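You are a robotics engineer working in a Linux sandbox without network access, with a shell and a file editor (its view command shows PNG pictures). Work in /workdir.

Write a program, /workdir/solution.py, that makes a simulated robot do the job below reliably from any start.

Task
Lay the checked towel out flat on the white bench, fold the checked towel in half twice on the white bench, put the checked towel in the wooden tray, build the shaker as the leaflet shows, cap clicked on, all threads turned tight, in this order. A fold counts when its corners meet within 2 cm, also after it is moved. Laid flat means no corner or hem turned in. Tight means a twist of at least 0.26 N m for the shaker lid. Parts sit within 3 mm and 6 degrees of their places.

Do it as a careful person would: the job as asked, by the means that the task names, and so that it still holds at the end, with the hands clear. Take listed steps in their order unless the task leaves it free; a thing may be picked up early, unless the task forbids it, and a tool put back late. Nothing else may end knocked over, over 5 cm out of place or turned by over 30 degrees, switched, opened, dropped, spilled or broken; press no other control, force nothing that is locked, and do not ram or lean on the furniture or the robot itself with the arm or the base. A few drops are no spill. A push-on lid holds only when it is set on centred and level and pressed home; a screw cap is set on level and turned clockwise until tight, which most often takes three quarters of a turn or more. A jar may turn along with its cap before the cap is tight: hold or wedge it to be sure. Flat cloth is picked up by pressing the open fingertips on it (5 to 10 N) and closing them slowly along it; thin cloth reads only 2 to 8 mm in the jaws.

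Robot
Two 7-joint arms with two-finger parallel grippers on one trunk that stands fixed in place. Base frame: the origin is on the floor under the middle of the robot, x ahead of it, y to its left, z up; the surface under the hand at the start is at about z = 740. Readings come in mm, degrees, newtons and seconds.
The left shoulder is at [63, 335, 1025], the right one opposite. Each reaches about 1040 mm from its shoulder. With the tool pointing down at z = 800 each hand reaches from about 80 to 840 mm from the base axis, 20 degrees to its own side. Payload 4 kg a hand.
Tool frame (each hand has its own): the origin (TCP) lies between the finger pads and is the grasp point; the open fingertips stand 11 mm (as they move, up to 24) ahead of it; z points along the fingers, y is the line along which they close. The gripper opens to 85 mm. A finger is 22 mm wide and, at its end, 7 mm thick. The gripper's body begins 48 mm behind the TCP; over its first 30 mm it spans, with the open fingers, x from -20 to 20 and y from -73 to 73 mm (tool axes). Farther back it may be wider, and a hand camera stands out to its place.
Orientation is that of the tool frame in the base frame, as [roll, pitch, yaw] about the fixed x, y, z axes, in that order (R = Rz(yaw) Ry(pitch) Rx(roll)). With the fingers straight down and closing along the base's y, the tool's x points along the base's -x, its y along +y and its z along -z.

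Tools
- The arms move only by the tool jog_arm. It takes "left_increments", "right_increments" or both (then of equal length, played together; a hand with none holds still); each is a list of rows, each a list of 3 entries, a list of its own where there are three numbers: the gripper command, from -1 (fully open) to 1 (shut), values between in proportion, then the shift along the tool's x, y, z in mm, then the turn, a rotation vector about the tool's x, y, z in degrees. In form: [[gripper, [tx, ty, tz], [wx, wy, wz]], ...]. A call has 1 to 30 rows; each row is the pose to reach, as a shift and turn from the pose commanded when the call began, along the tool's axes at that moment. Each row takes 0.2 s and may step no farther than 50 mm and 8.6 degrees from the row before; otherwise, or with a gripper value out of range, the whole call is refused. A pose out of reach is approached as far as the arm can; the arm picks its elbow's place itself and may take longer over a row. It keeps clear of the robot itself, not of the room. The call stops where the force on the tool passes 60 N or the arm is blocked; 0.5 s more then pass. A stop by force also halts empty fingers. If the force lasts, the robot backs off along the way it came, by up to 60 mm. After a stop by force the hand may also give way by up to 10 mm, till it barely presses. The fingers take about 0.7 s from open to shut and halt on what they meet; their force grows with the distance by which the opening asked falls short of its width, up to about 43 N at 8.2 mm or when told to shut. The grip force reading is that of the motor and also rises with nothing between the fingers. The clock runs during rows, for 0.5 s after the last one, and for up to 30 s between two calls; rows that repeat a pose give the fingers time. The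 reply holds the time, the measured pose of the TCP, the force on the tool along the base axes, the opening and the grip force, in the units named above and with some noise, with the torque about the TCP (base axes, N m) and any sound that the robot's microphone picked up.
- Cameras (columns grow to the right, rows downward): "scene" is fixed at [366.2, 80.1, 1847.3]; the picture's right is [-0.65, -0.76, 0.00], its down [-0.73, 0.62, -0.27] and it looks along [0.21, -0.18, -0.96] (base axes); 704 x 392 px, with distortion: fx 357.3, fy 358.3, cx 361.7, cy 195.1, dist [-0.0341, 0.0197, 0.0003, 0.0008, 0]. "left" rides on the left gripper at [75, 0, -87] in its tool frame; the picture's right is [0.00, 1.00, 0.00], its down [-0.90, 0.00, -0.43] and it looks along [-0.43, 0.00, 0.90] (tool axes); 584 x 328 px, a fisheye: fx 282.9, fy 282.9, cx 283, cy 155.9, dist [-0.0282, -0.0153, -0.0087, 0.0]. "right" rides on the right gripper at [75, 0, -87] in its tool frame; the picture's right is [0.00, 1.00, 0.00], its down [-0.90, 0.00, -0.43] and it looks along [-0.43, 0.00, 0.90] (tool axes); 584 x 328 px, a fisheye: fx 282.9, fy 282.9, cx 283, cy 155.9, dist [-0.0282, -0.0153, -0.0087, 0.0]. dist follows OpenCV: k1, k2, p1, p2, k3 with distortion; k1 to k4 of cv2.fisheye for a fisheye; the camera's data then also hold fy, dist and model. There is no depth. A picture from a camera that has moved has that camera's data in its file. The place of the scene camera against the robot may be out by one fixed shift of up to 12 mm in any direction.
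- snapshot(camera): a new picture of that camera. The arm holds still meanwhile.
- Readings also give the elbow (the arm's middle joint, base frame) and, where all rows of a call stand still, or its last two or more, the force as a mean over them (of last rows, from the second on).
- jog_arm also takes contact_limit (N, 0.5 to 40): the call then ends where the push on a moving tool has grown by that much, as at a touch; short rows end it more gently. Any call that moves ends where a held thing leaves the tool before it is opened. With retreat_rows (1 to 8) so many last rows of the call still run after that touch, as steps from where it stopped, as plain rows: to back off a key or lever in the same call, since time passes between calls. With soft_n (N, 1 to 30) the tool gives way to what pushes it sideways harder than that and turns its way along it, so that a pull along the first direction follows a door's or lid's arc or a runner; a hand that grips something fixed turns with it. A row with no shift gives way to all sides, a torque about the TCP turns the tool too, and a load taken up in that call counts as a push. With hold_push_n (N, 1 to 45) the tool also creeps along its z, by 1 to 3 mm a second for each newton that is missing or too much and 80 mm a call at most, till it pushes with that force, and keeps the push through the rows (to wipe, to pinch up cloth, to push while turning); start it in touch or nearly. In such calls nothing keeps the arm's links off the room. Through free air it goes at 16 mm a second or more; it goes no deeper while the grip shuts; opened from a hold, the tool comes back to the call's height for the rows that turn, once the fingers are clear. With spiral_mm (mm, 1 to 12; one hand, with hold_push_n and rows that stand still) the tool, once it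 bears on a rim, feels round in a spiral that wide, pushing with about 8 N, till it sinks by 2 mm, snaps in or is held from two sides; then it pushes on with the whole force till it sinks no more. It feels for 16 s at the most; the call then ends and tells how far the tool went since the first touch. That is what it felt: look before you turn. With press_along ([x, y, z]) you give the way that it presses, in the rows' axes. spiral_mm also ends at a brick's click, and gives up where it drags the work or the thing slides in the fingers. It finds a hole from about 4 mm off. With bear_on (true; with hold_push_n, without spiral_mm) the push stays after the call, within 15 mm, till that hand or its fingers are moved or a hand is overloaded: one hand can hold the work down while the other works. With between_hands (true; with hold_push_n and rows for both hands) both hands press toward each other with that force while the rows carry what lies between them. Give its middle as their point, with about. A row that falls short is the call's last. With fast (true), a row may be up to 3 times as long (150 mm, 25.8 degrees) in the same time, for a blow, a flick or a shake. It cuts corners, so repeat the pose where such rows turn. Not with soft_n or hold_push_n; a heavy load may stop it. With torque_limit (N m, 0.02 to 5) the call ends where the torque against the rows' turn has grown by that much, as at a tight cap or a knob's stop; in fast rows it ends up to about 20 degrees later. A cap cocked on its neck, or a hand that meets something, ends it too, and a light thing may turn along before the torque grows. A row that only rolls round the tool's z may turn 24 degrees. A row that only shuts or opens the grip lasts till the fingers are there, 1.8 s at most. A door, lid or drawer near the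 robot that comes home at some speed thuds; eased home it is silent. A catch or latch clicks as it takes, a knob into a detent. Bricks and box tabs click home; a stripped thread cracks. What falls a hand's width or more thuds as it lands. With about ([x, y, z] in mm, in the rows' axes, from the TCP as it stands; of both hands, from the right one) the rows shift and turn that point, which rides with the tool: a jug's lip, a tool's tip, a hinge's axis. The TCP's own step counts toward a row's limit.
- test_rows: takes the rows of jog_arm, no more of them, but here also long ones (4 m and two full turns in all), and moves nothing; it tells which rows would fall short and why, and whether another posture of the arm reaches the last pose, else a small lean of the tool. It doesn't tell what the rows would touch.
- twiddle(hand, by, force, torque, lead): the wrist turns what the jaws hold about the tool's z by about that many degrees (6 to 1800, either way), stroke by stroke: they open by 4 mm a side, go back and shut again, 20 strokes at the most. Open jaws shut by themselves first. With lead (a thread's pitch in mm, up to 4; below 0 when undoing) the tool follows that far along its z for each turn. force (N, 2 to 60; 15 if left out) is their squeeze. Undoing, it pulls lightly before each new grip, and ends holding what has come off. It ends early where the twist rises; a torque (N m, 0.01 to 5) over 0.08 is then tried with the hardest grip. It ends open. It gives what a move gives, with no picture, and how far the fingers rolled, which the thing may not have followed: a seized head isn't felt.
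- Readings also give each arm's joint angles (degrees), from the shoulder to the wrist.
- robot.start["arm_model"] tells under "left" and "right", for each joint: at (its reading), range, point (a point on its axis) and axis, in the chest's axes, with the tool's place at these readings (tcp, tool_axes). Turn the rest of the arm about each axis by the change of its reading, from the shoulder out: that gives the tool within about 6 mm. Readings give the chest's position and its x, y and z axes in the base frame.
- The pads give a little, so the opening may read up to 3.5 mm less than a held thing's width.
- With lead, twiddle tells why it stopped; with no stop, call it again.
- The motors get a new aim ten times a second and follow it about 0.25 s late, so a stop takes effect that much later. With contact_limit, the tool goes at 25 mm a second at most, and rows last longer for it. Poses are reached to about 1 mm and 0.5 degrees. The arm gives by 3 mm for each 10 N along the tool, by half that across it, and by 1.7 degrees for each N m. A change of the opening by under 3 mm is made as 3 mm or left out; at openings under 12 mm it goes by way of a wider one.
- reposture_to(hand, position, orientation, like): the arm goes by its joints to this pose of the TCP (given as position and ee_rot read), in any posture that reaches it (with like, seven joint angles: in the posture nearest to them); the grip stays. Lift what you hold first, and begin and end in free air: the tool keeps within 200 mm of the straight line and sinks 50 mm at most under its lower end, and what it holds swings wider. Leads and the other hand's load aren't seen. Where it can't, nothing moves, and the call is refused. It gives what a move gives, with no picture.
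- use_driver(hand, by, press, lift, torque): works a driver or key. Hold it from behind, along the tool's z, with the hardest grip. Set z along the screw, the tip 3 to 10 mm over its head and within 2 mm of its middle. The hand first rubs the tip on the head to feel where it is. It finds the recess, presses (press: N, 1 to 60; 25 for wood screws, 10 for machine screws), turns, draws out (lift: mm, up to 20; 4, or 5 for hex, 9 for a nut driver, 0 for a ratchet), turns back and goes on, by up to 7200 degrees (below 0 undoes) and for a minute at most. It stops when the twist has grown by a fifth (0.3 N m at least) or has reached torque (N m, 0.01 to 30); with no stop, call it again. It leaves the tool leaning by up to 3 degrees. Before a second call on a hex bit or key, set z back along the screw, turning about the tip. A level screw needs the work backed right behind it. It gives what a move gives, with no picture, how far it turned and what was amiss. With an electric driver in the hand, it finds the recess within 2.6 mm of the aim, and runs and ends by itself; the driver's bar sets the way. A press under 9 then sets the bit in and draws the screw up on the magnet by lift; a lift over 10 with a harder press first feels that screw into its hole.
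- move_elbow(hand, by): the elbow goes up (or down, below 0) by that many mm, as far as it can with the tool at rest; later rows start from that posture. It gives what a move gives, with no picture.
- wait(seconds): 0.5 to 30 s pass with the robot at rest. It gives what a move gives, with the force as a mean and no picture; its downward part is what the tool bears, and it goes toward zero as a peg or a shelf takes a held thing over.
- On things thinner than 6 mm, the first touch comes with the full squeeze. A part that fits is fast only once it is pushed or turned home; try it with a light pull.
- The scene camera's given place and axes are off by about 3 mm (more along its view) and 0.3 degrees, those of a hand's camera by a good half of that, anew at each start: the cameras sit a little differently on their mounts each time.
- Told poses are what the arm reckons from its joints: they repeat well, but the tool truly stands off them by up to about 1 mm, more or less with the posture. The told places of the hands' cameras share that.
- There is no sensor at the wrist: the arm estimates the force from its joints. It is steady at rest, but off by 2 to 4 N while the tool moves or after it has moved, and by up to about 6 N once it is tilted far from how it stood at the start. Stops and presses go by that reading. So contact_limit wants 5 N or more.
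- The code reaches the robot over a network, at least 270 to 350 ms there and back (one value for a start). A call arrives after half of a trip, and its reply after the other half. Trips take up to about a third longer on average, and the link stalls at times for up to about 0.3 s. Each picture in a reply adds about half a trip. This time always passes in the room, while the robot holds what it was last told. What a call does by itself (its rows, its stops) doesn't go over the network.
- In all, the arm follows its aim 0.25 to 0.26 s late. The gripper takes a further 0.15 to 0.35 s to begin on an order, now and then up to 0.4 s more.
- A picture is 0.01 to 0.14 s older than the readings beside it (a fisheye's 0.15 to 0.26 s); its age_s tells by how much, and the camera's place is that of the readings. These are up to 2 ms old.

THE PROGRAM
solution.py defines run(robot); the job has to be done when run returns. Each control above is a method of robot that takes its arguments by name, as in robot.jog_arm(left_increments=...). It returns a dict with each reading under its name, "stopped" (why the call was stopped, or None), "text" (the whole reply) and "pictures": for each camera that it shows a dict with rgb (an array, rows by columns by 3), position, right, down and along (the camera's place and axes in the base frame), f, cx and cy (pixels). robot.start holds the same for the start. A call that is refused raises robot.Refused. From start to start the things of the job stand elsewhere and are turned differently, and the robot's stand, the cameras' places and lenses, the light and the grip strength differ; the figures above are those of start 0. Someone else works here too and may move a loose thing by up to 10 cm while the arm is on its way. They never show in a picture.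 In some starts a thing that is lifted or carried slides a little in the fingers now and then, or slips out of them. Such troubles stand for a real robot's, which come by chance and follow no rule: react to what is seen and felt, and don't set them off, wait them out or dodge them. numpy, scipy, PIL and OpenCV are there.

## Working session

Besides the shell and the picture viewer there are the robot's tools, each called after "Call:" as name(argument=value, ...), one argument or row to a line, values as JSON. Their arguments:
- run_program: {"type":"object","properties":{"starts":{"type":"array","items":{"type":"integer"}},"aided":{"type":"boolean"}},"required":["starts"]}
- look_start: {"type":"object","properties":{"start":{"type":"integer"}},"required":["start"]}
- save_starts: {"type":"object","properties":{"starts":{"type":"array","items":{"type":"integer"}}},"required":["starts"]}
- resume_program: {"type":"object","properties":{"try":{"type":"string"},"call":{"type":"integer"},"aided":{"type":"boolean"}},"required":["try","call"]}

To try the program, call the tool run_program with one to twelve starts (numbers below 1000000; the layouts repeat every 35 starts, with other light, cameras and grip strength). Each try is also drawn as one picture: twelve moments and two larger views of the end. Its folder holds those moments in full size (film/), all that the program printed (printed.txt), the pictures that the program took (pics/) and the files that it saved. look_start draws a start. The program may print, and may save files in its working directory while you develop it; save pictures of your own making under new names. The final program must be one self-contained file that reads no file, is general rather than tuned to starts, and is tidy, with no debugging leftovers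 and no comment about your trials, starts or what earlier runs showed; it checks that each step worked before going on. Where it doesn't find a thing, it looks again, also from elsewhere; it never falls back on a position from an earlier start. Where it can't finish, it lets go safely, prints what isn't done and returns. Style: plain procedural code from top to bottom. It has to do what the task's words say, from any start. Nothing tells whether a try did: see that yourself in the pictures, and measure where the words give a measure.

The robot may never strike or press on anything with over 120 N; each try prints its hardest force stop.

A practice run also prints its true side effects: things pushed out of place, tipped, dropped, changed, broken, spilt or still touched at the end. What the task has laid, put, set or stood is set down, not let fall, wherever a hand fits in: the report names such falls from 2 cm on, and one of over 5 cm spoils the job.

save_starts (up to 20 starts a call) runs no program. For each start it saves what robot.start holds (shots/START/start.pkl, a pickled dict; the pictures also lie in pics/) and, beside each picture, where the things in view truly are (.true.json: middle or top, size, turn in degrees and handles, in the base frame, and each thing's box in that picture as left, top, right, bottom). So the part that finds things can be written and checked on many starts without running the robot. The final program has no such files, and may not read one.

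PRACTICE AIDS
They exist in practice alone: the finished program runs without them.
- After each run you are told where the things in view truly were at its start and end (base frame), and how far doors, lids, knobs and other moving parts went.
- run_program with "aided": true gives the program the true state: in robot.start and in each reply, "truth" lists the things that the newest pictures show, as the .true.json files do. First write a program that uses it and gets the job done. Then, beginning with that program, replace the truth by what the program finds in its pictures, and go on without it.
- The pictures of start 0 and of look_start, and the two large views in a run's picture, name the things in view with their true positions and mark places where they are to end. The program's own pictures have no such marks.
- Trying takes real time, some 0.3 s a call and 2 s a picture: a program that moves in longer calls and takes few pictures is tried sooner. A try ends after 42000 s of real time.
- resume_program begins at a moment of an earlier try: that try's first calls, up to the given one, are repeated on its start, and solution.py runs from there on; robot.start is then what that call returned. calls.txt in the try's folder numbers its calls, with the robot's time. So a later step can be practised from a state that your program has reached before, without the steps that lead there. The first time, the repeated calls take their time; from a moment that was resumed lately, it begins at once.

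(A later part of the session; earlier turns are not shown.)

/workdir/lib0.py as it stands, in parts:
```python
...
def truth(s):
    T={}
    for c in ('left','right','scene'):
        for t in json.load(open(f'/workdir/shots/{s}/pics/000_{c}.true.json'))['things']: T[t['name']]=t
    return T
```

```bash
cd /workdir; cat base.py; cat cloth.py
```

```text
import math
import time
import numpy as np
import cv2
from scipy.spatial.transform import Rotation as Rot
from scipy.optimize import least_squares

S = {}
LOG = open("log.txt", "w")
T0 = time.time()


def log(*a):
    print(*a, file=LOG, flush=True)


def rotz(deg):
    return Rot.from_euler("z", deg, degrees=True).as_matrix()


def rotv(v):
    return Rot.from_rotvec(np.asarray(v, float), degrees=True).as_matrix()


def down(yaw):
    return rotz(yaw) @ np.diag([1.0, -1.0, -1.0])


def note(reply, hands=("left", "right")):
    S["last"] = reply
    S["n"] = S.get("n", 0) + 1
    for h in hands:
        log(S["n"], "t", reply["t"], "w%.0f" % (time.time() - T0), h[0], reply[h + "_position"], reply[h + "_ee_rot"], "F", reply[h + "_force"], "M", reply[h + "_moment"], "gap", reply[h + "_finger_gap"], reply[h + "_finger_force"], "q", [round(v) for v in reply[h + "_joint angles"]], "el", [round(v) for v in reply[h + "_elbow"]], reply["stopped"] or "")
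    for line in reply["text"].split("\n"):
        if not line.startswith(("t:", "left_", "right_", "chest", "left joints allow", "right joints allow")):
            log("    >>", line)
    return reply


def pos(hand):
    return np.array(S["last"][hand + "_position"], float)


def rot(hand):
    return Rot.from_euler("xyz", S["last"][hand + "_ee_rot"], degrees=True).as_matrix()


def gap(hand):
    return S["last"][hand + "_finger_gap"]


def force(hand):
    return np.array(S["last"][hand + "_force"], float)


def joints(hand):
    return np.array(S["last"][hand + "_joint angles"], float)


def grip_for(mm):
    return float(np.clip(1 - 2 * mm / 85.0, -1, 1))


def forward(hand, q):
    m = S["model"][hand]
    r, t = np.eye(3), np.array(S["chest"], float)
    points = []
    for a, p, at, qi in zip(m["axis"], m["point"], m["at"], q):
        p = np.array(p)
        points.append(r @ p + t)
        ri = rotv(np.array(a) / np.linalg.norm(a) * (qi - at))
        t = t + r @ (p - ri @ p)
        r = r @ ri
    return r @ np.array(m["tcp"]) + t, r @ np.array(m["tool_axes"]).T, points


def posture(hand, p, r, q0=None):
    lim = np.array(S["model"][hand]["range"])
    best = None
    sh = np.array(S["model"][hand]["point"][1])
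    az = math.degrees(math.atan2(p[1] - sh[1], p[0] - sh[0]))
    sign = S["model"][hand]["axis"][0][2]
    for q7 in ((0, 110, -110) if q0 is None else (None,)):
        start = np.array([az * sign, 25, 0, 85, 0, 70, q7], float) if q0 is None else np.clip(q0, lim[:, 0] + 4, lim[:, 1] - 4)

        def res(q):
            pp, rr, _ = forward(hand, q)
            return np.r_[pp - p, 5 * Rot.from_matrix(rr @ r.T).as_rotvec(degrees=True), 0.05 * q[2]]
        f = least_squares(res, start, bounds=(lim[:, 0] + 3, lim[:, 1] - 3), max_nfev=40)
        if best is None or f.cost < best.cost - 0.1:
            best = f
        if best.cost < 0.05:
            break
    return best.x, best.cost


def by_joints(hand, q, p=None, r=None):
    if p is None:
        p, r, _ = forward(hand, q)
    return note(S["robot"].reposture_to(hand=hand, position=[float(v) for v in p], orientation=[float(v) for v in Rot.from_matrix(r).as_euler("xyz", degrees=True)], like=[float(v) for v in q]), [hand])


def repose(hand, p, r):
    p = np.array(p, float)
    q, cost = posture(hand, p, r)
    q0 = joints(hand)
    log("repose", hand, np.round(q), round(cost, 2))
    n = math.ceil(np.abs(q - q0)[:3].max() / 45)
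    for k in range(1, n):
        by_joints(hand, q0 + (q - q0) * k / n)
    return by_joints(hand, q, p, r)


def roll(hand, deg):
    n = math.ceil(abs(deg) / 23)
    note(S["robot"].jog_arm(**{hand + "_increments": [[grip_for(S[hand]), [0, 0, 0], [0, 0, deg * k / n]] for k in range(1, n + 1)]}), [hand])


def go(hand, p, r, g=None):
    p = np.array(p, float)
    q, cost = posture(hand, p, r)
    w = Rot.from_matrix(rot(hand).T @ r).as_matrix()
    twist = math.degrees(math.atan2(w[1, 0] - w[0, 1], w[0, 0] + w[1, 1]))
    sign = np.sign(np.dot(S["model"][hand]["axis"][6], S["model"][hand]["tool_axes"][2]))
    want = (q[6] - joints(hand)[6]) * sign
    twist += 360 * round((want - twist) / 360)
    if abs(twist) > 20:
        q7 = np.clip(joints(hand)[6] + twist * sign, -150, 150)
        roll(hand, float((q7 - joints(hand)[6]) * sign))
    move(hand, p, r, g)
    if abs(joints(hand)[2] - q[2]) > 25:
        repose(hand, p, r)


def tip_reach(g):
    return math.sqrt(57 ** 2 - (g / 2 - 5.5) ** 2) - 33


def rows_for(hand, path):
    p0, r0 = pos(hand), rot(hand)
    return [[grip_for(g), [float(v) for v in r0.T @ (p - p0)], [float(v) for v in Rot.from_matrix(r0.T @ r).as_rotvec(degrees=True)]] for p, r, g in path]


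def play(paths, **kw):
    n = len(next(iter(paths.values())))
    for i in range(0, n, 30):
        note(S["robot"].jog_arm(**{h + "_increments": rows_for(h, pa[i:i + 30]) for h, pa in paths.items()}, **kw), list(paths))
        for h, pa in paths.items():
            S[h] = pa[i:i + 30][-1][2]
        if S["last"]["stopped"]:
            break
    return S["last"]


def line(p0, r0, p, r, g, step=45, n=None):
    w = Rot.from_matrix(r @ r0.T).as_rotvec(degrees=True)
    n = max(n or 1, math.ceil(np.linalg.norm(p - p0) / step), math.ceil(np.linalg.norm(w) / 7.5))
    return [(p0 + (p - p0) * k / n, rotv(w * k / n) @ r0, g) for k in range(1, n + 1)]


def move(hand, p=None, r=None, g=None, step=45, **kw):
    p0, r0 = pos(hand), rot(hand)
    return play({hand: line(p0, r0, p0 if p is None else np.array(p, float), r0 if r is None else r, S[hand] if g is None else g, step)}, **kw)


def snap(cam):
    S["n"] = S.get("n", 0) + 1
    log(S["n"], "snap", cam)
    return S["robot"].snapshot(camera=cam)["pictures"][cam]


def init(robot):
    S.update(robot=robot, last=robot.start, model=MODEL0 if "arm_model" not in robot.start else robot.start["arm_model"], chest=robot.start["chest position"])
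    for h in ("left", "right"):
        S[h] = gap(h) if gap(h) > 8 else 0


MODEL0 = {'left': {'at': [29.48, 23.98, -8.57, 58.93, 3.53, 97.29, 143.11], 'range': [[-175.0, 175.0], [-126.0, 126.0], [-175.0, 175.0], [2.0, 145.0], [-175.0, 175.0], [-117.0, 117.0], [-175.0, 175.0]], 'point': [[60.0, 330.0, -128.4], [62.6, 334.7, 0.0], [140.2, 298.1, 192.2], [210.8, 251.0, 384.8], [372.3, 121.9, 411.7], [456.3, 58.7, 425.2], [456.3, 58.6, 257.8]], 'axis': [[0.0, 0.0, -1.0], [0.4922, 0.8705, 0.0], [0.3538, -0.2, 0.9137], [0.6052, 0.7938, -0.0605], [0.7934, -0.5952, 0.1273], [0.6, 0.8, 0.0005], [0.0006, 0.0002, -1.0]], 'slides': [False, False, False, False, False, False, False], 'tcp': [456.3, 58.6, 115.7], 'tool_axes': [[-1.0, -0.0004, -0.0006], [-0.0004, 1.0, 0.0002], [0.0006, 0.0002, -1.0]]}, 'right': {'at': [-30.87, 19.78, -52.69, 83.7, 15.72, 84.19, 158.25], 'range': [[-175.0, 175.0], [-126.0, 126.0], [-175.0, 175.0], [2.0, 145.0], [-175.0, 175.0], [-117.0, 117.0], [-175.0, 175.0]], 'point': [[60.0, -330.0, -128.4], [57.2, -334.6, 0.0], [115.1, -376.6, 198.0], [174.1, -407.4, 397.6], [364.6, -324.8, 378.4], [462.4, -285.5, 367.7], [462.5, -285.4, 200.3]], 'axis': [[0.0, 0.0, 1.0], [0.513, 0.8584, 0.0], [-0.2905, 0.1736, -0.941], [-0.3315, 0.9043, 0.2692], [-0.9241, -0.3687, 0.1007], [-0.3706, 0.9288, -0.0003], [-0.0007, 0.0001, 1.0]], 'slides': [False, False, False, False, False, False, False], 'tcp': [462.6, -285.4, 58.2], 'tool_axes': [[-1.0, -0.0001, -0.0007], [-0.0001, 1.0, -0.0001], [0.0007, -0.0001, -1.0]]}}


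def run(robot):
    init(robot)
    try:
        main(robot)
    except Exception:
        import traceback
        log(traceback.format_exc())
        print("EXC", traceback.format_exc()[-200:])
SHOULDER = {"left": np.array([63.0, 335.0, 1025.0]), "right": np.array([63.0, -335.0, 1025.0])}


def azimuth(hand, p):
    d = np.asarray(p)[:2] - SHOULDER[hand][:2]
    return math.degrees(math.atan2(d[1], d[0]))


def heading(deg):
    return np.array([math.cos(math.radians(deg)), math.sin(math.radians(deg)), 0.0])


def lean(hand, p, yaw, toward=None, least=0.0):
    a = azimuth(hand, p) if toward is None else toward
    for t in np.arange(least, 60, 0.5):
        r = rotv(heading(a - 90) * t) @ down(yaw)
        if np.linalg.norm(p - 309.5 * r[:, 2] - SHOULDER[hand]) < 705:
            break
    return r


def glide(hand, p, yaw, g=None, toward=None, **kw):
    p = np.array(p, float)
    return move(hand, p, lean(hand, p, yaw, toward), g, **kw)


def touch_pose(hand, c, yaw, g, least=0.0):
    p = np.r_[c, 782.0]
    r = lean(hand, p, yaw, yaw if math.cos(math.radians(yaw - azimuth(hand, p))) > 0 else yaw + 180, least)
    p[2] = 747 + tip_reach(g) * -r[2, 2] + 11 * abs(r[2, 0])
    p[:2] -= r[:2, 2] * tip_reach(g) - np.sign(r[2, 0]) * r[:2, 0] * 11 * min(1, abs(r[2, 0]) / 0.15)
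    return p, r


def slide_fingers(hand, c, yaw, g0, g1, push, still=None):
    p, r = touch_pose(hand, c, yaw, g0)
    go(hand, p + [0, 0, 45], r, g0)
    play({hand: line(pos(hand), rot(hand), p, r, g0, n=3) + [(p, r, g0)] * 2})
    bias = -force(hand) @ r[:, 2]
    gs = [g0] * 3 + list(np.linspace(g0, g1, max(2, int(abs(g0 - g1) / 5) + 1))[1:])
    side = np.zeros(3) if still is None else r[:, 1] * np.sign(r[:2, 1] @ still)
    play({hand: [(pos(hand) + side * (g0 - g) / 2 + r[:, 2] * (tip_reach(g0) - tip_reach(g)), rot(hand), g) for g in gs]}, hold_push_n=float(np.clip(push + bias, 3, 14)))


def pinch(hand, c, yaw, g0=50, push=6, still=None):
    slide_fingers(hand, c, yaw, g0, 13, push, still)
    play({hand: [(pos(hand), rot(hand), 0)] * 2})


def pin(hand, c, yaw, push=12):
    p, r = touch_pose(hand, c, yaw, 0)
    go(hand, p + [0, 0, 45], r, 0)
    move(hand, p, r)
    play({hand: [(pos(hand), rot(hand), 0)] * 3}, hold_push_n=push, bear_on=True)


def swing(hand, to, height, z1=772, n=16, yaw=None):
    p0, r0 = pos(hand), rot(hand)
    y0 = math.degrees(math.atan2(r0[0, 1], -r0[1, 1]))
    yaw = y0 if yaw is None else yaw
    path = []
    fix = Rot.from_matrix(r0 @ lean(hand, p0, y0).T).as_rotvec(degrees=True)
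    for k in range(1, n + 1):
        a = math.pi * k / n
        s = (1 - math.cos(a)) / 2
        p = np.r_[p0[:2] + (to - p0[:2]) * s, p0[2] + (z1 - p0[2]) * s + height * math.sin(a)]
        path.append((p, rotv(fix * max(0, 1 - 2 * k / n)) @ lean(hand, p, y0 + (yaw - y0) * s), 0))
    return path


def let_go(hands, g=30, up=90):
    play({h: [(pos(h), rot(h), g)] * 2 for h in hands})
    paths = {}
    for h in hands:
        p = pos(h) + [0, 0, up * 0.5] - rot(h)[:, 2] * up * 0.5
        paths[h] = line(pos(h), rot(h), p, rot(h), g, n=5)
    play(paths)


def overhead(hand, c, z=1060):
    a = azimuth(hand, c)
    p = np.r_[c, z] - heading(a) * 90
    r = rotv(heading(a - 90) * 25) @ down(a)
    return p, r


def park(hand):
    go(hand, [400, 330 if hand == "left" else -330, 1050], down(0))


def tidy():
    repose("right", [480, -330, 1080], down(100 if joints("right")[6] > 0 else -100))
    repose("left", [430, 250, 1080], down(-100 if joints("left")[6] > 0 else 100))
```

```bash
cd /workdir; cat lib0.py; cat lg.sh; cat mont.py; cat t6.py | head -80
```

```text
import numpy as np,cv2,json,pickle
def project(p,X):
    X=np.asarray(X,float);d=X-np.asarray(p['position'])
    x=d@np.asarray(p['right']);y=d@np.asarray(p['down']);z=d@np.asarray(p['along'])
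    k=p['dist']
    if p['model']=='fisheye':
        r=np.hypot(x,y)+1e-9;t=np.arctan2(r,z);td=t*(1+k[0]*t**2+k[1]*t**4+k[2]*t**6+k[3]*t**8)
        td=np.where(t>1.35,9,td)
        u=td*x/r;v=td*y/r
    else:
        a=x/z;b=y/z;r2=a*a+b*b;s=1+k[0]*r2+k[1]*r2**2+k[4]*r2**3
        u=a*s+2*k[2]*a*b+k[3]*(r2+2*a*a);v=b*s+k[2]*(r2+2*b*b)+2*k[3]*a*b
    return np.stack([p['cx']+p['f']*u,p['cy']+p['fy']*v],-1)
def ortho(p,x0,x1,y0,y1,z,s=1.0):
    xs=np.arange(x1,x0,-s);ys=np.arange(y1,y0,-s)
    X,Y=np.meshgrid(xs,ys,indexing='ij')
    uv=project(p,np.stack([X,Y,np.full_like(X,z)],-1)).astype(np.float32)
    return cv2.remap(p['rgb'],uv[...,0],uv[...,1],cv2.INTER_CUBIC)
def loadpic(f):
    p=json.load(open(f[:-4]+'.json'));p['rgb']=cv2.imread(f)[...,::-1].copy()
    for k in('position','right','down','along'):p[k]=np.array(p[k])
    return p
def truth(s):
    T={}
    for c in ('left','right','scene'):
        for t in json.load(open(f'/workdir/shots/{s}/pics/000_{c}.true.json'))['things']: T[t['name']]=t
    return T
#!/bin/bash
# compact log view
sed -E 's/ M \[[^]]*\]//; s/ q \[[^]]*\]//; s/ el \[[^]]*\]//; s/stopped in row.*changed by.*/CONTACT/' $1/log.txt | grep -v '^repose' | grep -v '>> CONTACT' | grep -v ' snap '
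import sys,cv2,numpy as np
def mont(files,out,cols=2,scale=1.0,labels=None):
    ims=[cv2.imread(f) if isinstance(f,str) else f for f in files]
    ims=[cv2.resize(i,None,fx=scale,fy=scale,interpolation=cv2.INTER_CUBIC if scale>1 else cv2.INTER_AREA) for i in ims]
    h=max(i.shape[0] for i in ims);w=max(i.shape[1] for i in ims)
    rows=(len(ims)+cols-1)//cols
    M=np.zeros((rows*h,cols*w,3),np.uint8)
    for k,i in enumerate(ims):
        r,c=divmod(k,cols);M[r*h:r*h+i.shape[0],c*w:c*w+i.shape[1]]=i
        if labels: cv2.putText(M,str(labels[k]),(c*w+4,r*h+16),0,0.5,(0,255,255),1)
    cv2.imwrite(out,M)
if __name__=='__main__':
    out=sys.argv[1];cols=int(sys.argv[2]);sc=float(sys.argv[3]);fs=sys.argv[4:]
    mont(fs,out,cols,sc,[f[-32:] for f in fs])
def main(robot):
    v={13:0,48:1,2:1,1:0}[which(robot)]
    A,B,C,D=np.array(tru('checked towel')['own_corners'])[:,:2]
    o=A-[397,43];Q=o+[565,-268];P=o+[650,38];U=o+[793,-273]
    out=unit(mirror(B,A,Q)-B);B1=o+[398,-270];D1=o+[835,41]
    tidy()
    if v==0:
        for k in range(5):
            out=unit(B1-B)
            slide_fingers('right',B+out*6,yaw_for(out,-50),20,85,6,-out)
            move('right',pos('right')+[0,0,110])
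            B=tw('spread B','right')[1,:2]
            if np.linalg.norm(B-B1)<35: break
        park('right')
        D=tw('','scene')[3,:2]
        for k in range(2):
            out=unit(D1-D)
            slide_fingers('left',D+out*6,yaw_for(out,-50),20,85,6,-out)
            move('left',pos('left')+[0,0,110])
            D=tw('spread D','left')[3,:2]
        return
    pin('left',o+[625,5],-60)
    d=unit([-0.55,-0.83])
    c=B+unit([-.97,-.24])*10+d*22
    pinch('right',c,yaw_for(d,-50),45,6,d)
    tw('pinched','right')
    move('left',pos('left')+[0,0,120])
    to=B1-unit(B1-B)*15
    play({'right':swing('right',to,np.linalg.norm(to-c)*0.3)})
    let_go(['right'])
    D=tw('B out','right')[3,:2]
    out=unit(D1-D)
    pin('right',D-out*130,-50)
    c=D+out*30
    pinch('left',c,yaw_for(out,-50),45,6,out)
    move('right',pos('right')+[0,-50,120])
    tw('pinched','left')
    to=D1-out*25
    play({'left':swing('left',to,np.linalg.norm(to-c)*0.33,n=20)})
    let_go(['left'])
    park('left');park('right')
    tw('flat','scene')
```

```bash
cd /workdir; grep -v ">> hardest\|>> stops so far" runs/010_start48/log.txt | cut -c1-330 | head -30; cat runs/010_start48/calls.txt | head -20 | cut -c1-300
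```

```text
repose right [ -0.  15.  -0.  83.   0.  82. 100.] 0.0
1 t 1.9 w6 r [434.9, -322.5, 1137.2] [179.7, 2.4, 176.9] F [-0.6, -1.1, -0.2] M [0.09, -0.22, -0.12] gap 85.1 0.1 q [123, -38, 73, 84, 39, 103, 134] el [206, -537, 1361] stopped (right hand): the arm was blocked (forearm on something outside); the commanded pose is now the measured one
    >> the right forearm leant on something, up to 31 N
    >> stopped (right hand): the arm was blocked (forearm on something outside); the commanded pose is now the measured one
2 t 4.1 w15 r [437.9, -306.9, 1140.7] [179.3, 2.7, 177.4] F [-0.6, -0.3, 0.1] M [-0.13, -0.09, -0.02] gap 85.1 0.0 q [126, -37, 73, 84, 38, 103, 133] el [213, -528, 1363] stopped (right hand): the arm was blocked (forearm on something outside); the commanded pose is now the measured one
    >> the right forearm leant on something, up to 63 N
    >> stopped (right hand): the arm was blocked (forearm on something outside); the commanded pose is now the measured one
3 t 6.7 w23 r [432.1, -302.9, 1155.4] [177.7, 4.3, 175.1] F [-0.5, 0.6, -1.4] M [-0.17, -0.23, -0.04] gap 85.1 0.1 q [124, -38, 68, 83, 39, 104, 128] el [211, -536, 1359] stopped (right hand): the arm was blocked (forearm on something outside); the commanded pose is now the measured one
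    >> the right forearm leant on something, up to 70 N
    >> stopped (right hand): the arm was blocked (forearm on something outside); the commanded pose is now the measured one
repose left [12.  9. -0. 90.  0. 81. 88.] 0.0
4 t 10.5 w36 l [430.2, 250.4, 1079.4] [179.9, 0.1, -100.0] F [0.4, -0.8, -1.4] M [0.06, 0.06, 0.07] gap 85.1 0.0 q [11, 9, -1, 90, 0, 81, 88] el [129, 322, 1440] 
    >> the right forearm leant on something, up to 26 N
5 t 12.0 w41 l [430.5, 250.5, 1079.9] [179.8, -0.1, -59.8] F [0.8, 1.1, -0.5] M [-0.3, -0.1, 0.15] gap 85.1 0.2 q [34, 10, 27, 90, -4, 81, 53] el [123, 295, 1439] 
    >> the right forearm leant on something, up to 11 N
6 t 15.5 w56 l [524.2, 5.3, 815.8] [-180.0, -0.1, -60.2] F [-0.2, 0.6, -0.4] M [-0.36, 0.04, 0.11] gap 0.0 26.2 q [44, 48, 17, 79, -16, 56, 37] el [289, 115, 1304] 
    >> the right forearm leant on something, up to 11 N
7 t 17.5 w71 l [525.1, 4.5, 770.2] [-180.0, -0.1, -60.2] F [0.7, 0.4, -1.7] M [-0.13, 0.27, -0.06] gap 0.0 26.0 q [45, 52, 18, 80, -18, 51, 39] el [302, 99, 1280] 
    >> the right forearm leant on something, up to 9 N
8 t 18.9 w88 l [526.1, 3.8, 765.9] [-179.6, -0.1, -60.2] F [-3.4, 2.4, 13.4] M [-0.22, 0.11, -0.1] gap 0.0 26.1 q [45, 53, 18, 80, -18, 50, 38] el [303, 97, 1278] 
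    >> the right forearm leant on something, up to 10 N
9 t 20.2 w105 r [435.4, -302.8, 1149.5] [175.9, 2.2, 164.4] F [0.6, -0.4, -0.8] M [-0.09, 0.0, 0.03] gap 85.1 0.1 q [122, -36, 73, 83, 35, 101, 122] el [198, -528, 1370] stopped in row 2 (right hand): the arm was blocked (forearm on something outside); the commanded pose is now the measured one
    >> the right forearm leant on something, up to 59 N
    >> stopped in row 2 (right hand): the arm was blocked (forearm on something outside); the commanded pose is now the measured one
10 t 23.7 w141 r [479.1, -216.9, 958.8] [179.8, 2.2, -103.6] F [-0.3, 0.1, -0.4] M [-0.3, -0.2, 0.1] gap 45.1 0.1 q [155, -79, 58, 98, 73, 118, 175] el [438, -496, 1107] 
    >> right hand out of reach, approached as far as the arm can: row 13 (row 13: joint 6, 7 at its end (1 is at the shoulder); short by 7.0 mm and 3.0 degrees)
    >> the right forearm leant on something, up to 32 N
repose right [ 21.  40.   0.  96.   0.  44. -55.] 0.0
11 t 28.4 w189 r [433.6, -268.3, 1168.6] [168.7, 23.0, -177.0] F [1.8, 1.5, -1.8] M [-0.52, -0.27, -0.04] gap 45.1 0.0 q [124, -52, 42, 98, 55, 101, 117] el [251, -597, 1288] stopped (right hand): the arm was blocked (forearm on something outside); the commanded pose is now the measured one
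    >> the right forearm leant on something, up to 63 N
1 1.9 s reposture_to
2 4.1 s reposture_to
3 6.7 s reposture_to
4 10.5 s reposture_to
5 12.0 s jog_arm
6 15.5 s jog_arm
7 17.5 s jog_arm
8 18.9 s jog_arm
9 20.2 s jog_arm
10 23.7 s jog_arm
11 28.4 s reposture_to
12 31.1 s reposture_to
13 34.0 s reposture_to
14 37.6 s jog_arm
15 40.3 s jog_arm
16 41.9 s jog_arm
17 42.2 s snapshot
18 44.6 s jog_arm
19 48.6 s jog_arm
20 50.3 s jog_arm
```

```bash
cd /workdir; python3 - <<'E'
import pickle,glob,os,numpy as np
for s in sorted(int(os.path.basename(d)) for d in glob.glob('shots/*')):
    try: p=pickle.load(open(f'shots/{s}/start.pkl','rb'))
    except: continue
    print(s,[round(v) for v in p['right_joint angles']],[round(v) for v in p['right_elbow']],[round(v) for v in p['right_position']],'|',[round(v) for v in p['left_joint angles']],[round(v) for v in p['left_position']])
E
cat which.py | cut -c1-200 | tail -30
```

```text
0 [-31, 20, -53, 84, 16, 84, 158] [174, -407, 1422] [463, -286, 1083] | [30, 24, -9, 59, 4, 97, 143] [457, 59, 1141]
1 [-39, 23, -67, 81, 22, 89, 153] [180, -438, 1413] [459, -291, 1103] | [30, 8, -8, 79, 1, 93, 142] [361, 108, 1148]
2 [66, 19, 102, 88, -19, 95, -145] [131, -203, 1420] [392, -377, 1137] | [21, 24, -20, 71, 8, 86, 140] [455, 68, 1082]
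3 [-47, 21, -72, 79, 20, 94, 158] [150, -442, 1420] [440, -320, 1135] | [34, 26, -3, 53, 2, 101, 143] [459, 40, 1154]
4 [-36, 24, -66, 81, 22, 89, 152] [188, -435, 1412] [464, -283, 1100] | [27, 25, -13, 56, 6, 100, 142] [456, 58, 1154]
5 [113, -31, 80, 90, 30, 95, 148] [153, -519, 1389] [416, -350, 1108] | [20, 25, -22, 75, 9, 82, 139] [455, 67, 1059]
6 [-54, 14, -83, 90, 14, 88, 151] [109, -416, 1434] [381, -258, 1116] | [26, 15, -21, 71, 5, 95, 134] [371, 60, 1151]
7 [59, 21, 83, 84, -21, 93, -158] [149, -202, 1416] [442, -316, 1120] | [20, 36, -20, 52, 12, 94, 144] [540, 61, 1084]
8 [36, 21, 62, 85, -18, 86, -154] [189, -246, 1417] [473, -378, 1081] | [5, 22, -57, 72, 18, 95, 122] [372, 54, 1137]
9 [115, -34, 74, 84, 34, 104, 145] [166, -534, 1377] [412, -355, 1148] | [35, 45, -5, 34, 3, 102, 142] [542, -32, 1079]
10 [62, 17, 85, 89, -16, 90, -157] [130, -224, 1426] [422, -343, 1113] | [24, 44, -15, 41, 10, 96, 146] [580, 34, 1056]
11 [23, 16, 55, 93, -13, 78, -146] [172, -291, 1429] [431, -455, 1052] | [43, 34, 3, 40, -2, 106, 139] [459, -29, 1153]
12 [-37, 24, -66, 82, 22, 87, 152] [190, -438, 1411] [464, -283, 1089] | [10, 20, -28, 79, 10, 83, 142] [445, 116, 1075]
13 [65, 14, 91, 86, -14, 94, -155] [115, -238, 1432] [402, -366, 1145] | [15, 21, -24, 77, 8, 84, 142] [449, 102, 1077]
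14 [-32, 6, -50, 84, 4, 92, 162] [88, -356, 1444] [385, -251, 1147] | [15, 21, -24, 76, 8, 85, 142] [449, 102, 1081]
15 [-35, 19, -56, 82, 15, 87, 160] [161, -411, 1425] [455, -297, 1104] | [24, 37, -16, 47, 9, 97, 144] [542, 43, 1091]
16 [30, 16, 66, 83, -15, 90, -144] [171, -277, 1427] [430, -456, 1117] | [40, 30, 2, 46, -1, 104, 141] [460, 0, 1154]
17 [21, 20, 59, 77, -17, 92, -144] [201, -286, 1419] [459, -465, 1119] | [41, 34, -4, 39, 2, 107, 137] [458, -33, 1152]
18 [46, 22, 68, 85, -20, 87, -158] [178, -221, 1414] [472, -331, 1086] | [4, 19, -34, 74, 11, 90, 143] [441, 132, 1114]
19 [43, 10, 70, 93, -9, 84, -153] [122, -285, 1439] [403, -422, 1096] | [20, 35, -20, 53, 12, 93, 144] [539, 66, 1079]
20 [38, 18, 63, 86, -16, 86, -155] [172, -254, 1423] [460, -378, 1088] | [40, 33, -4, 41, 2, 106, 137] [459, -22, 1153]
21 [36, 27, 74, 90, -26, 83, -140] [226, -221, 1396] [470, -415, 1044] | [26, 26, -18, 54, 8, 101, 139] [457, 49, 1154]
22 [31, 22, 60, 83, -19, 86, -152] [204, -254, 1413] [483, -398, 1078] | [46, 13, 8, 76, -2, 92, 142] [370, 66, 1136]
23 [26, 14, 61, 79, -12, 94, -146] [162, -290, 1431] [428, -458, 1141] | [34, 30, -12, 49, 6, 101, 137] [460, 1, 1141]
24 [120, -31, 81, 84, 32, 100, 146] [175, -510, 1387] [430, -334, 1135] | [19, 35, -21, 53, 12, 94, 145] [539, 72, 1086]
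25 [118, -28, 73, 92, 26, 96, 135] [158, -492, 1401] [375, -266, 1126] | [30, 25, -8, 55, 4, 100, 143] [457, 54, 1154]
26 [-47, 28, -78, 88, 28, 86, 148] [184, -478, 1399] [448, -308, 1072] | [36, 28, -5, 49, 2, 102, 141] [459, 19, 1154]
27 [-25, 17, -42, 88, 11, 79, 163] [166, -388, 1428] [460, -289, 1063] | [7, 17, -28, 76, 8, 89, 147] [437, 143, 1116]
28 [61, 23, 90, 87, -23, 93, -152] [153, -186, 1409] [433, -328, 1112] | [27, 28, -19, 52, 9, 101, 138] [459, 33, 1152]
29 [-20, 20, -40, 84, 13, 80, 159] [189, -383, 1422] [475, -264, 1062] | [7, 16, -26, 73, 7, 93, 148] [434, 152, 1138]
30 [-51, 32, -89, 83, 32, 95, 145] [187, -503, 1387] [440, -319, 1110] | [21, 22, -18, 67, 7, 92, 142] [452, 81, 1117]
31 [-46, 21, -67, 89, 19, 83, 158] [152, -440, 1420] [440, -319, 1077] | [36, 28, -3, 50, 2, 102, 142] [460, 22, 1153]
32 [47, 26, 70, 85, -24, 86, -158] [195, -199, 1402] [486, -312, 1065] | [7, 21, -32, 81, 11, 82, 141] [445, 116, 1064]
33 [33, 21, 71, 81, -20, 92, -144] [197, -252, 1415] [455, -431, 1113] | [30, 19, -18, 85, 6, 77, 131] [374, 32, 1044]
34 [-18, 21, -41, 83, 14, 81, 156] [199, -382, 1418] [481, -252, 1061] | [4, 19, -31, 86, 10, 77, 144] [438, 139, 1046]
36 [-32, 20, -52, 87, 16, 81, 158] [173, -409, 1422] [460, -289, 1066] | [15, 22, -24, 80, 9, 80, 141] [449, 98, 1052]
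37 [3, 24, 43, 80, -16, 83, -140] [232, -329, 1409] [476, -525, 1060] | [36, 32, -12, 43, 6, 105, 136] [460, -10, 1153]
48 [126, -38, 78, 84, 38, 102, 138] [217, -529, 1361] [441, -319, 1121] | [21, 36, -19, 51, 11, 94, 144] [541, 58, 1083]
71 [32, 24, 61, 80, -21, 87, -153] [216, -243, 1406] [498, -382, 1080] | [22, 24, -18, 76, 7, 81, 141] [455, 70, 1051]
72 [113, -35, 74, 90, 34, 98, 144] [160, -544, 1373] [409, -358, 1114] | [29, 26, -12, 55, 5, 100, 141] [457, 46, 1150]
83 [-44, 32, -85, 82, 32, 94, 143] [209, -491, 1384] [455, -297, 1102] | [20, 22, -19, 69, 7, 90, 142] [452, 84, 1109]
106 [-43, 18, -77, 89, 17, 87, 145] [142, -420, 1428] [396, -234, 1105] | [21, 23, -20, 65, 7, 93, 142] [453, 78, 1122]
107 [115, -36, 76, 91, 35, 98, 142] [172, -544, 1369] [416, -350, 1105] | [16, 35, -26, 57, 14, 90, 143] [538, 74, 1064]
118 [123, -37, 85, 96, 36, 89, 139] [205, -531, 1365] [439, -320, 1052] | [24, 38, -18, 44, 11, 99, 143] [542, 38, 1099]
141 [-35, 19, -55, 87, 16, 82, 160] [163, -413, 1425] [453, -300, 1071] | [21, 24, -19, 76, 8, 81, 141] [454, 73, 1054]
142 [21, 19, 58, 80, -16, 90, -144] [196, -287, 1421] [454, -468, 1107] | [24, 36, -15, 47, 9, 97, 145] [541, 51, 1096]
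153 [-47, 32, -88, 80, 32, 98, 144] [198, -496, 1386] [447, -310, 1123] | [23, 36, -16, 49, 10, 96, 145] [541, 56, 1093]
188 [-44, 33, -82, 86, 32, 89, 142] [214, -492, 1382] [458, -294, 1071] | [16, 21, -22, 69, 8, 91, 143] [448, 100, 1118]
223 [-50, 22, -89, 89, 22, 90, 141] [147, -452, 1418] [388, -248, 1112] | [15, 36, -28, 57, 16, 90, 142] [538, 73, 1064]
TAB={3: [458.6, 39.6, 439.6, -319.6, 286.5, -81.1, 1806.8, 365.5, -319.3, 1221.8, 383.4, 38.1, 1241.5], 83: [452.1, 84.0, 455.4, -297.4, 276.9, 184.7, 1847.9, 379.1, -298.2, 1189.0, 376.2, 85.9, 1196.
def which(robot):
    st=robot.start
    v=np.array(st['left_position'][:2]+st['right_position'][:2]+list(st['pictures']['scene']['position'])+list(st['pictures']['right']['position'])+list(st['pictures']['left']['position']))
    return min(TAB,key=lambda s:np.linalg.norm(np.array(TAB[s])-v))
def tru(name,reply=None):
    for t in (reply or S['last']).get('truth',[]):
        if t['name']==name: return t
def tw(tag='',cam=None):
    r=S['last']
    if cam:
        S['n']+=1;r=S['robot'].snapshot(camera=cam)
    t=tru('checked towel',r)
    if t: log('   TW',tag,t['own_corners'],t['lies_open'],t['top_z'])
    return np.array(t['own_corners']) if t else None
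def unit(v):
    v=np.array(v,float);return v/np.linalg.norm(v)
def yaw_for(axis,near):
    y=math.degrees(math.atan2(axis[1],axis[0]))+90
    return (y-near+90)%180-90+near
def mirror(p,a,b):
    u=unit(b-a);d=p-a;return a+2*(d@u)*u-d
```

```bash
cd /workdir; ls runs/003_start1/pics runs/004_start1/pics runs/005_start1/pics pics | grep -v json | tr '\n' ' '; python3 - <<'E'
from lib0 import *
for s in (0,):
    for k,t in truth(s).items():
        print({a:b for a,b in t.items() if a not in('box',)})
E
```

```text
pics:  runs/003_start1/pics: 000_left.png 000_right.png 000_scene.png 004_right.png  runs/004_start1/pics: 000_left.png 000_right.png 000_scene.png 004_right.png 006_right.png 008_right.png 013_right.png 017_right.png 021_right.png 024_right.png 028_right.png 032_right.png 033_scene.png  runs/005_start1/pics: 000_left.png 000_right.png 000_scene.png 005_right.png 010_right.png 012_left.png 016_left.png 019_left.png 020_right.png 022_left.png 023_scene.png {'name': 'checked towel', 'centre': [554.0, -120.0, 743.0], 'corners': [[743.0, -273.0, 755.0], [600.0, 38.0, 748.0], [347.0, 43.0, 744.0], [515.0, -268.0, 749.0]], 'top_z': 762.0, 'own_corners': [[347.0, 43.0, 744.0], [586.0, -129.0, 743.0], [723.0, -298.0, 741.0], [488.0, -103.0, 742.0]], 'lies_open': 0.57}
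{'name': 'white bench', 'top': [680.0, 210.0, 740.0], 'size': [1360.0, 680.0], 'yaw': -90.0}
{'name': 'linen tray', 'top': [576.0, 215.0, 746.0], 'size': [208.0, 278.0], 'yaw': -75.0}
{'name': 'shaker bottle', 'centre': [656.0, -438.0, 823.0], 'size': [58.0, 58.0, 150.0], 'yaw': -16.0, 'tilt': 0, 'foot_top_z': [748.0, 898.0]}
{'name': 'wire mixing ball', 'centre': [441.0, -326.0, 768.0], 'size': [38.0, 38.0, 38.0], 'yaw': -88.0, 'tilt': 0, 'foot_top_z': [749.0, 787.0]}
{'name': 'strainer', 'centre': [531.0, -323.0, 767.0], 'size': [52.0, 49.0, 39.0], 'yaw': -88.0, 'tilt': 0, 'foot_top_z': [748.0, 787.0]}
{'name': 'carry ring', 'centre': [533.0, -407.0, 752.0], 'size': [60.0, 87.0, 8.0], 'yaw': -88.0, 'tilt': 0, 'foot_top_z': [748.0, 756.0]}
{'name': 'shaker lid', 'centre': [409.0, -460.0, 764.0], 'size': [60.0, 60.0, 38.0], 'yaw': -154.0, 'tilt': 10, 'foot_top_z': [738.0, 789.0]}
{'name': 'spout cap', 'centre': [663.0, -356.0, 758.0], 'size': [27.0, 27.0, 20.0], 'yaw': 114.0, 'tilt': 0, 'foot_top_z': [748.0, 768.0]}
{'name': 'grey draining board', 'centre': [533.0, -365.0, 746.0], 'size': [160.0, 270.0, 13.0], 'yaw': -88.0, 'tilt': 0, 'foot_top_z': [740.0, 753.0]}
{'name': 'wooden tray', 'centre': [576.0, 215.0, 752.0], 'size': [220.0, 290.0, 25.0], 'yaw': -75.0, 'tilt': 0, 'foot_top_z': [740.0, 765.0]}
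```

```bash
cd /workdir; python3 mont.py /tmp/m.png 2 1.25 runs/004_start1/pics/{004,006,008,013}_right.png
```

```text
(no output)
```

View /tmp/m.png

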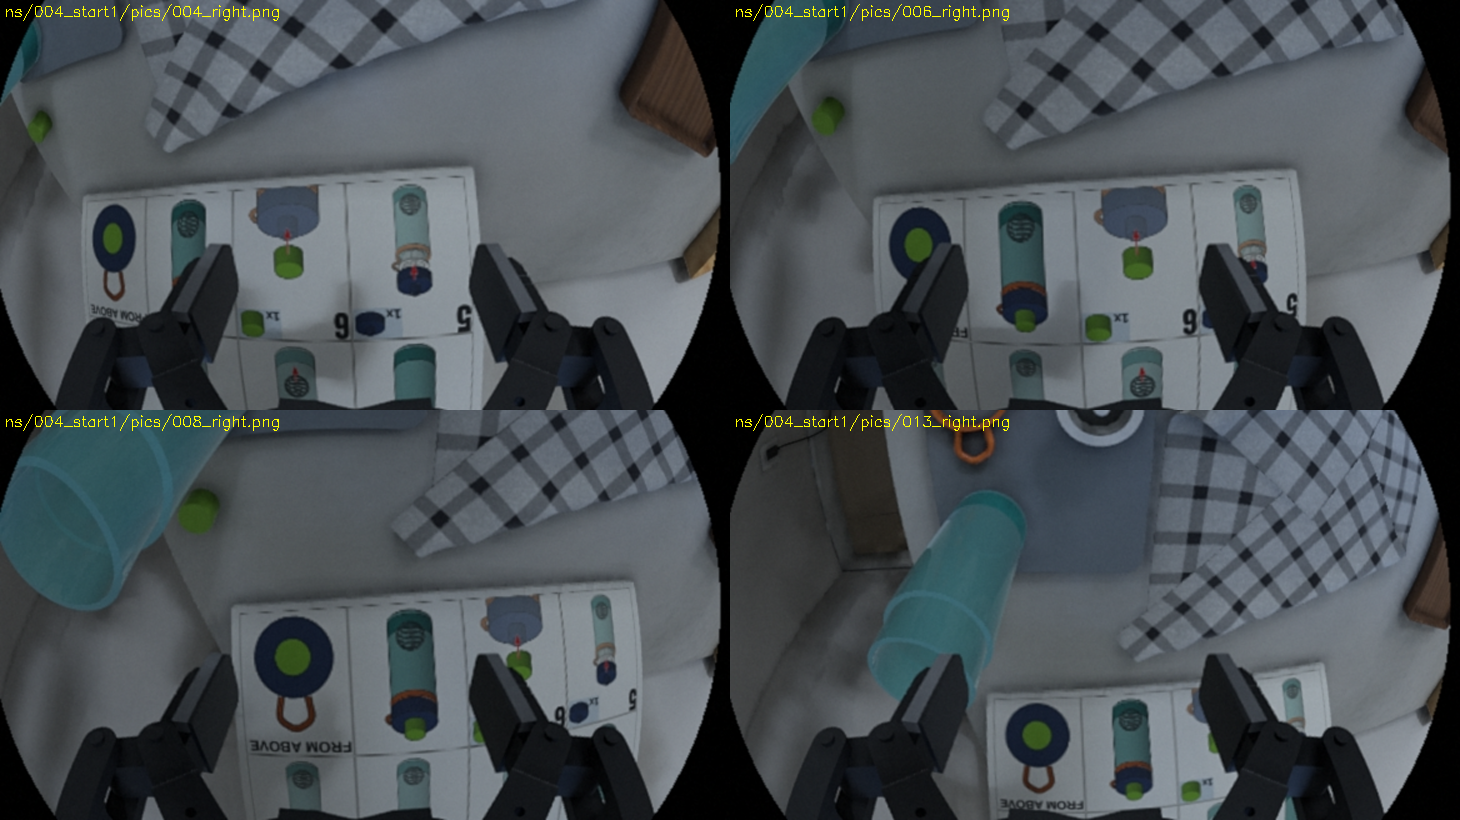

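```bash
cd /workdir; python3 mont.py /tmp/m.png 2 1.25 runs/004_start1/pics/{017,021,024,028}_right.png
```

```text
(no output)
```

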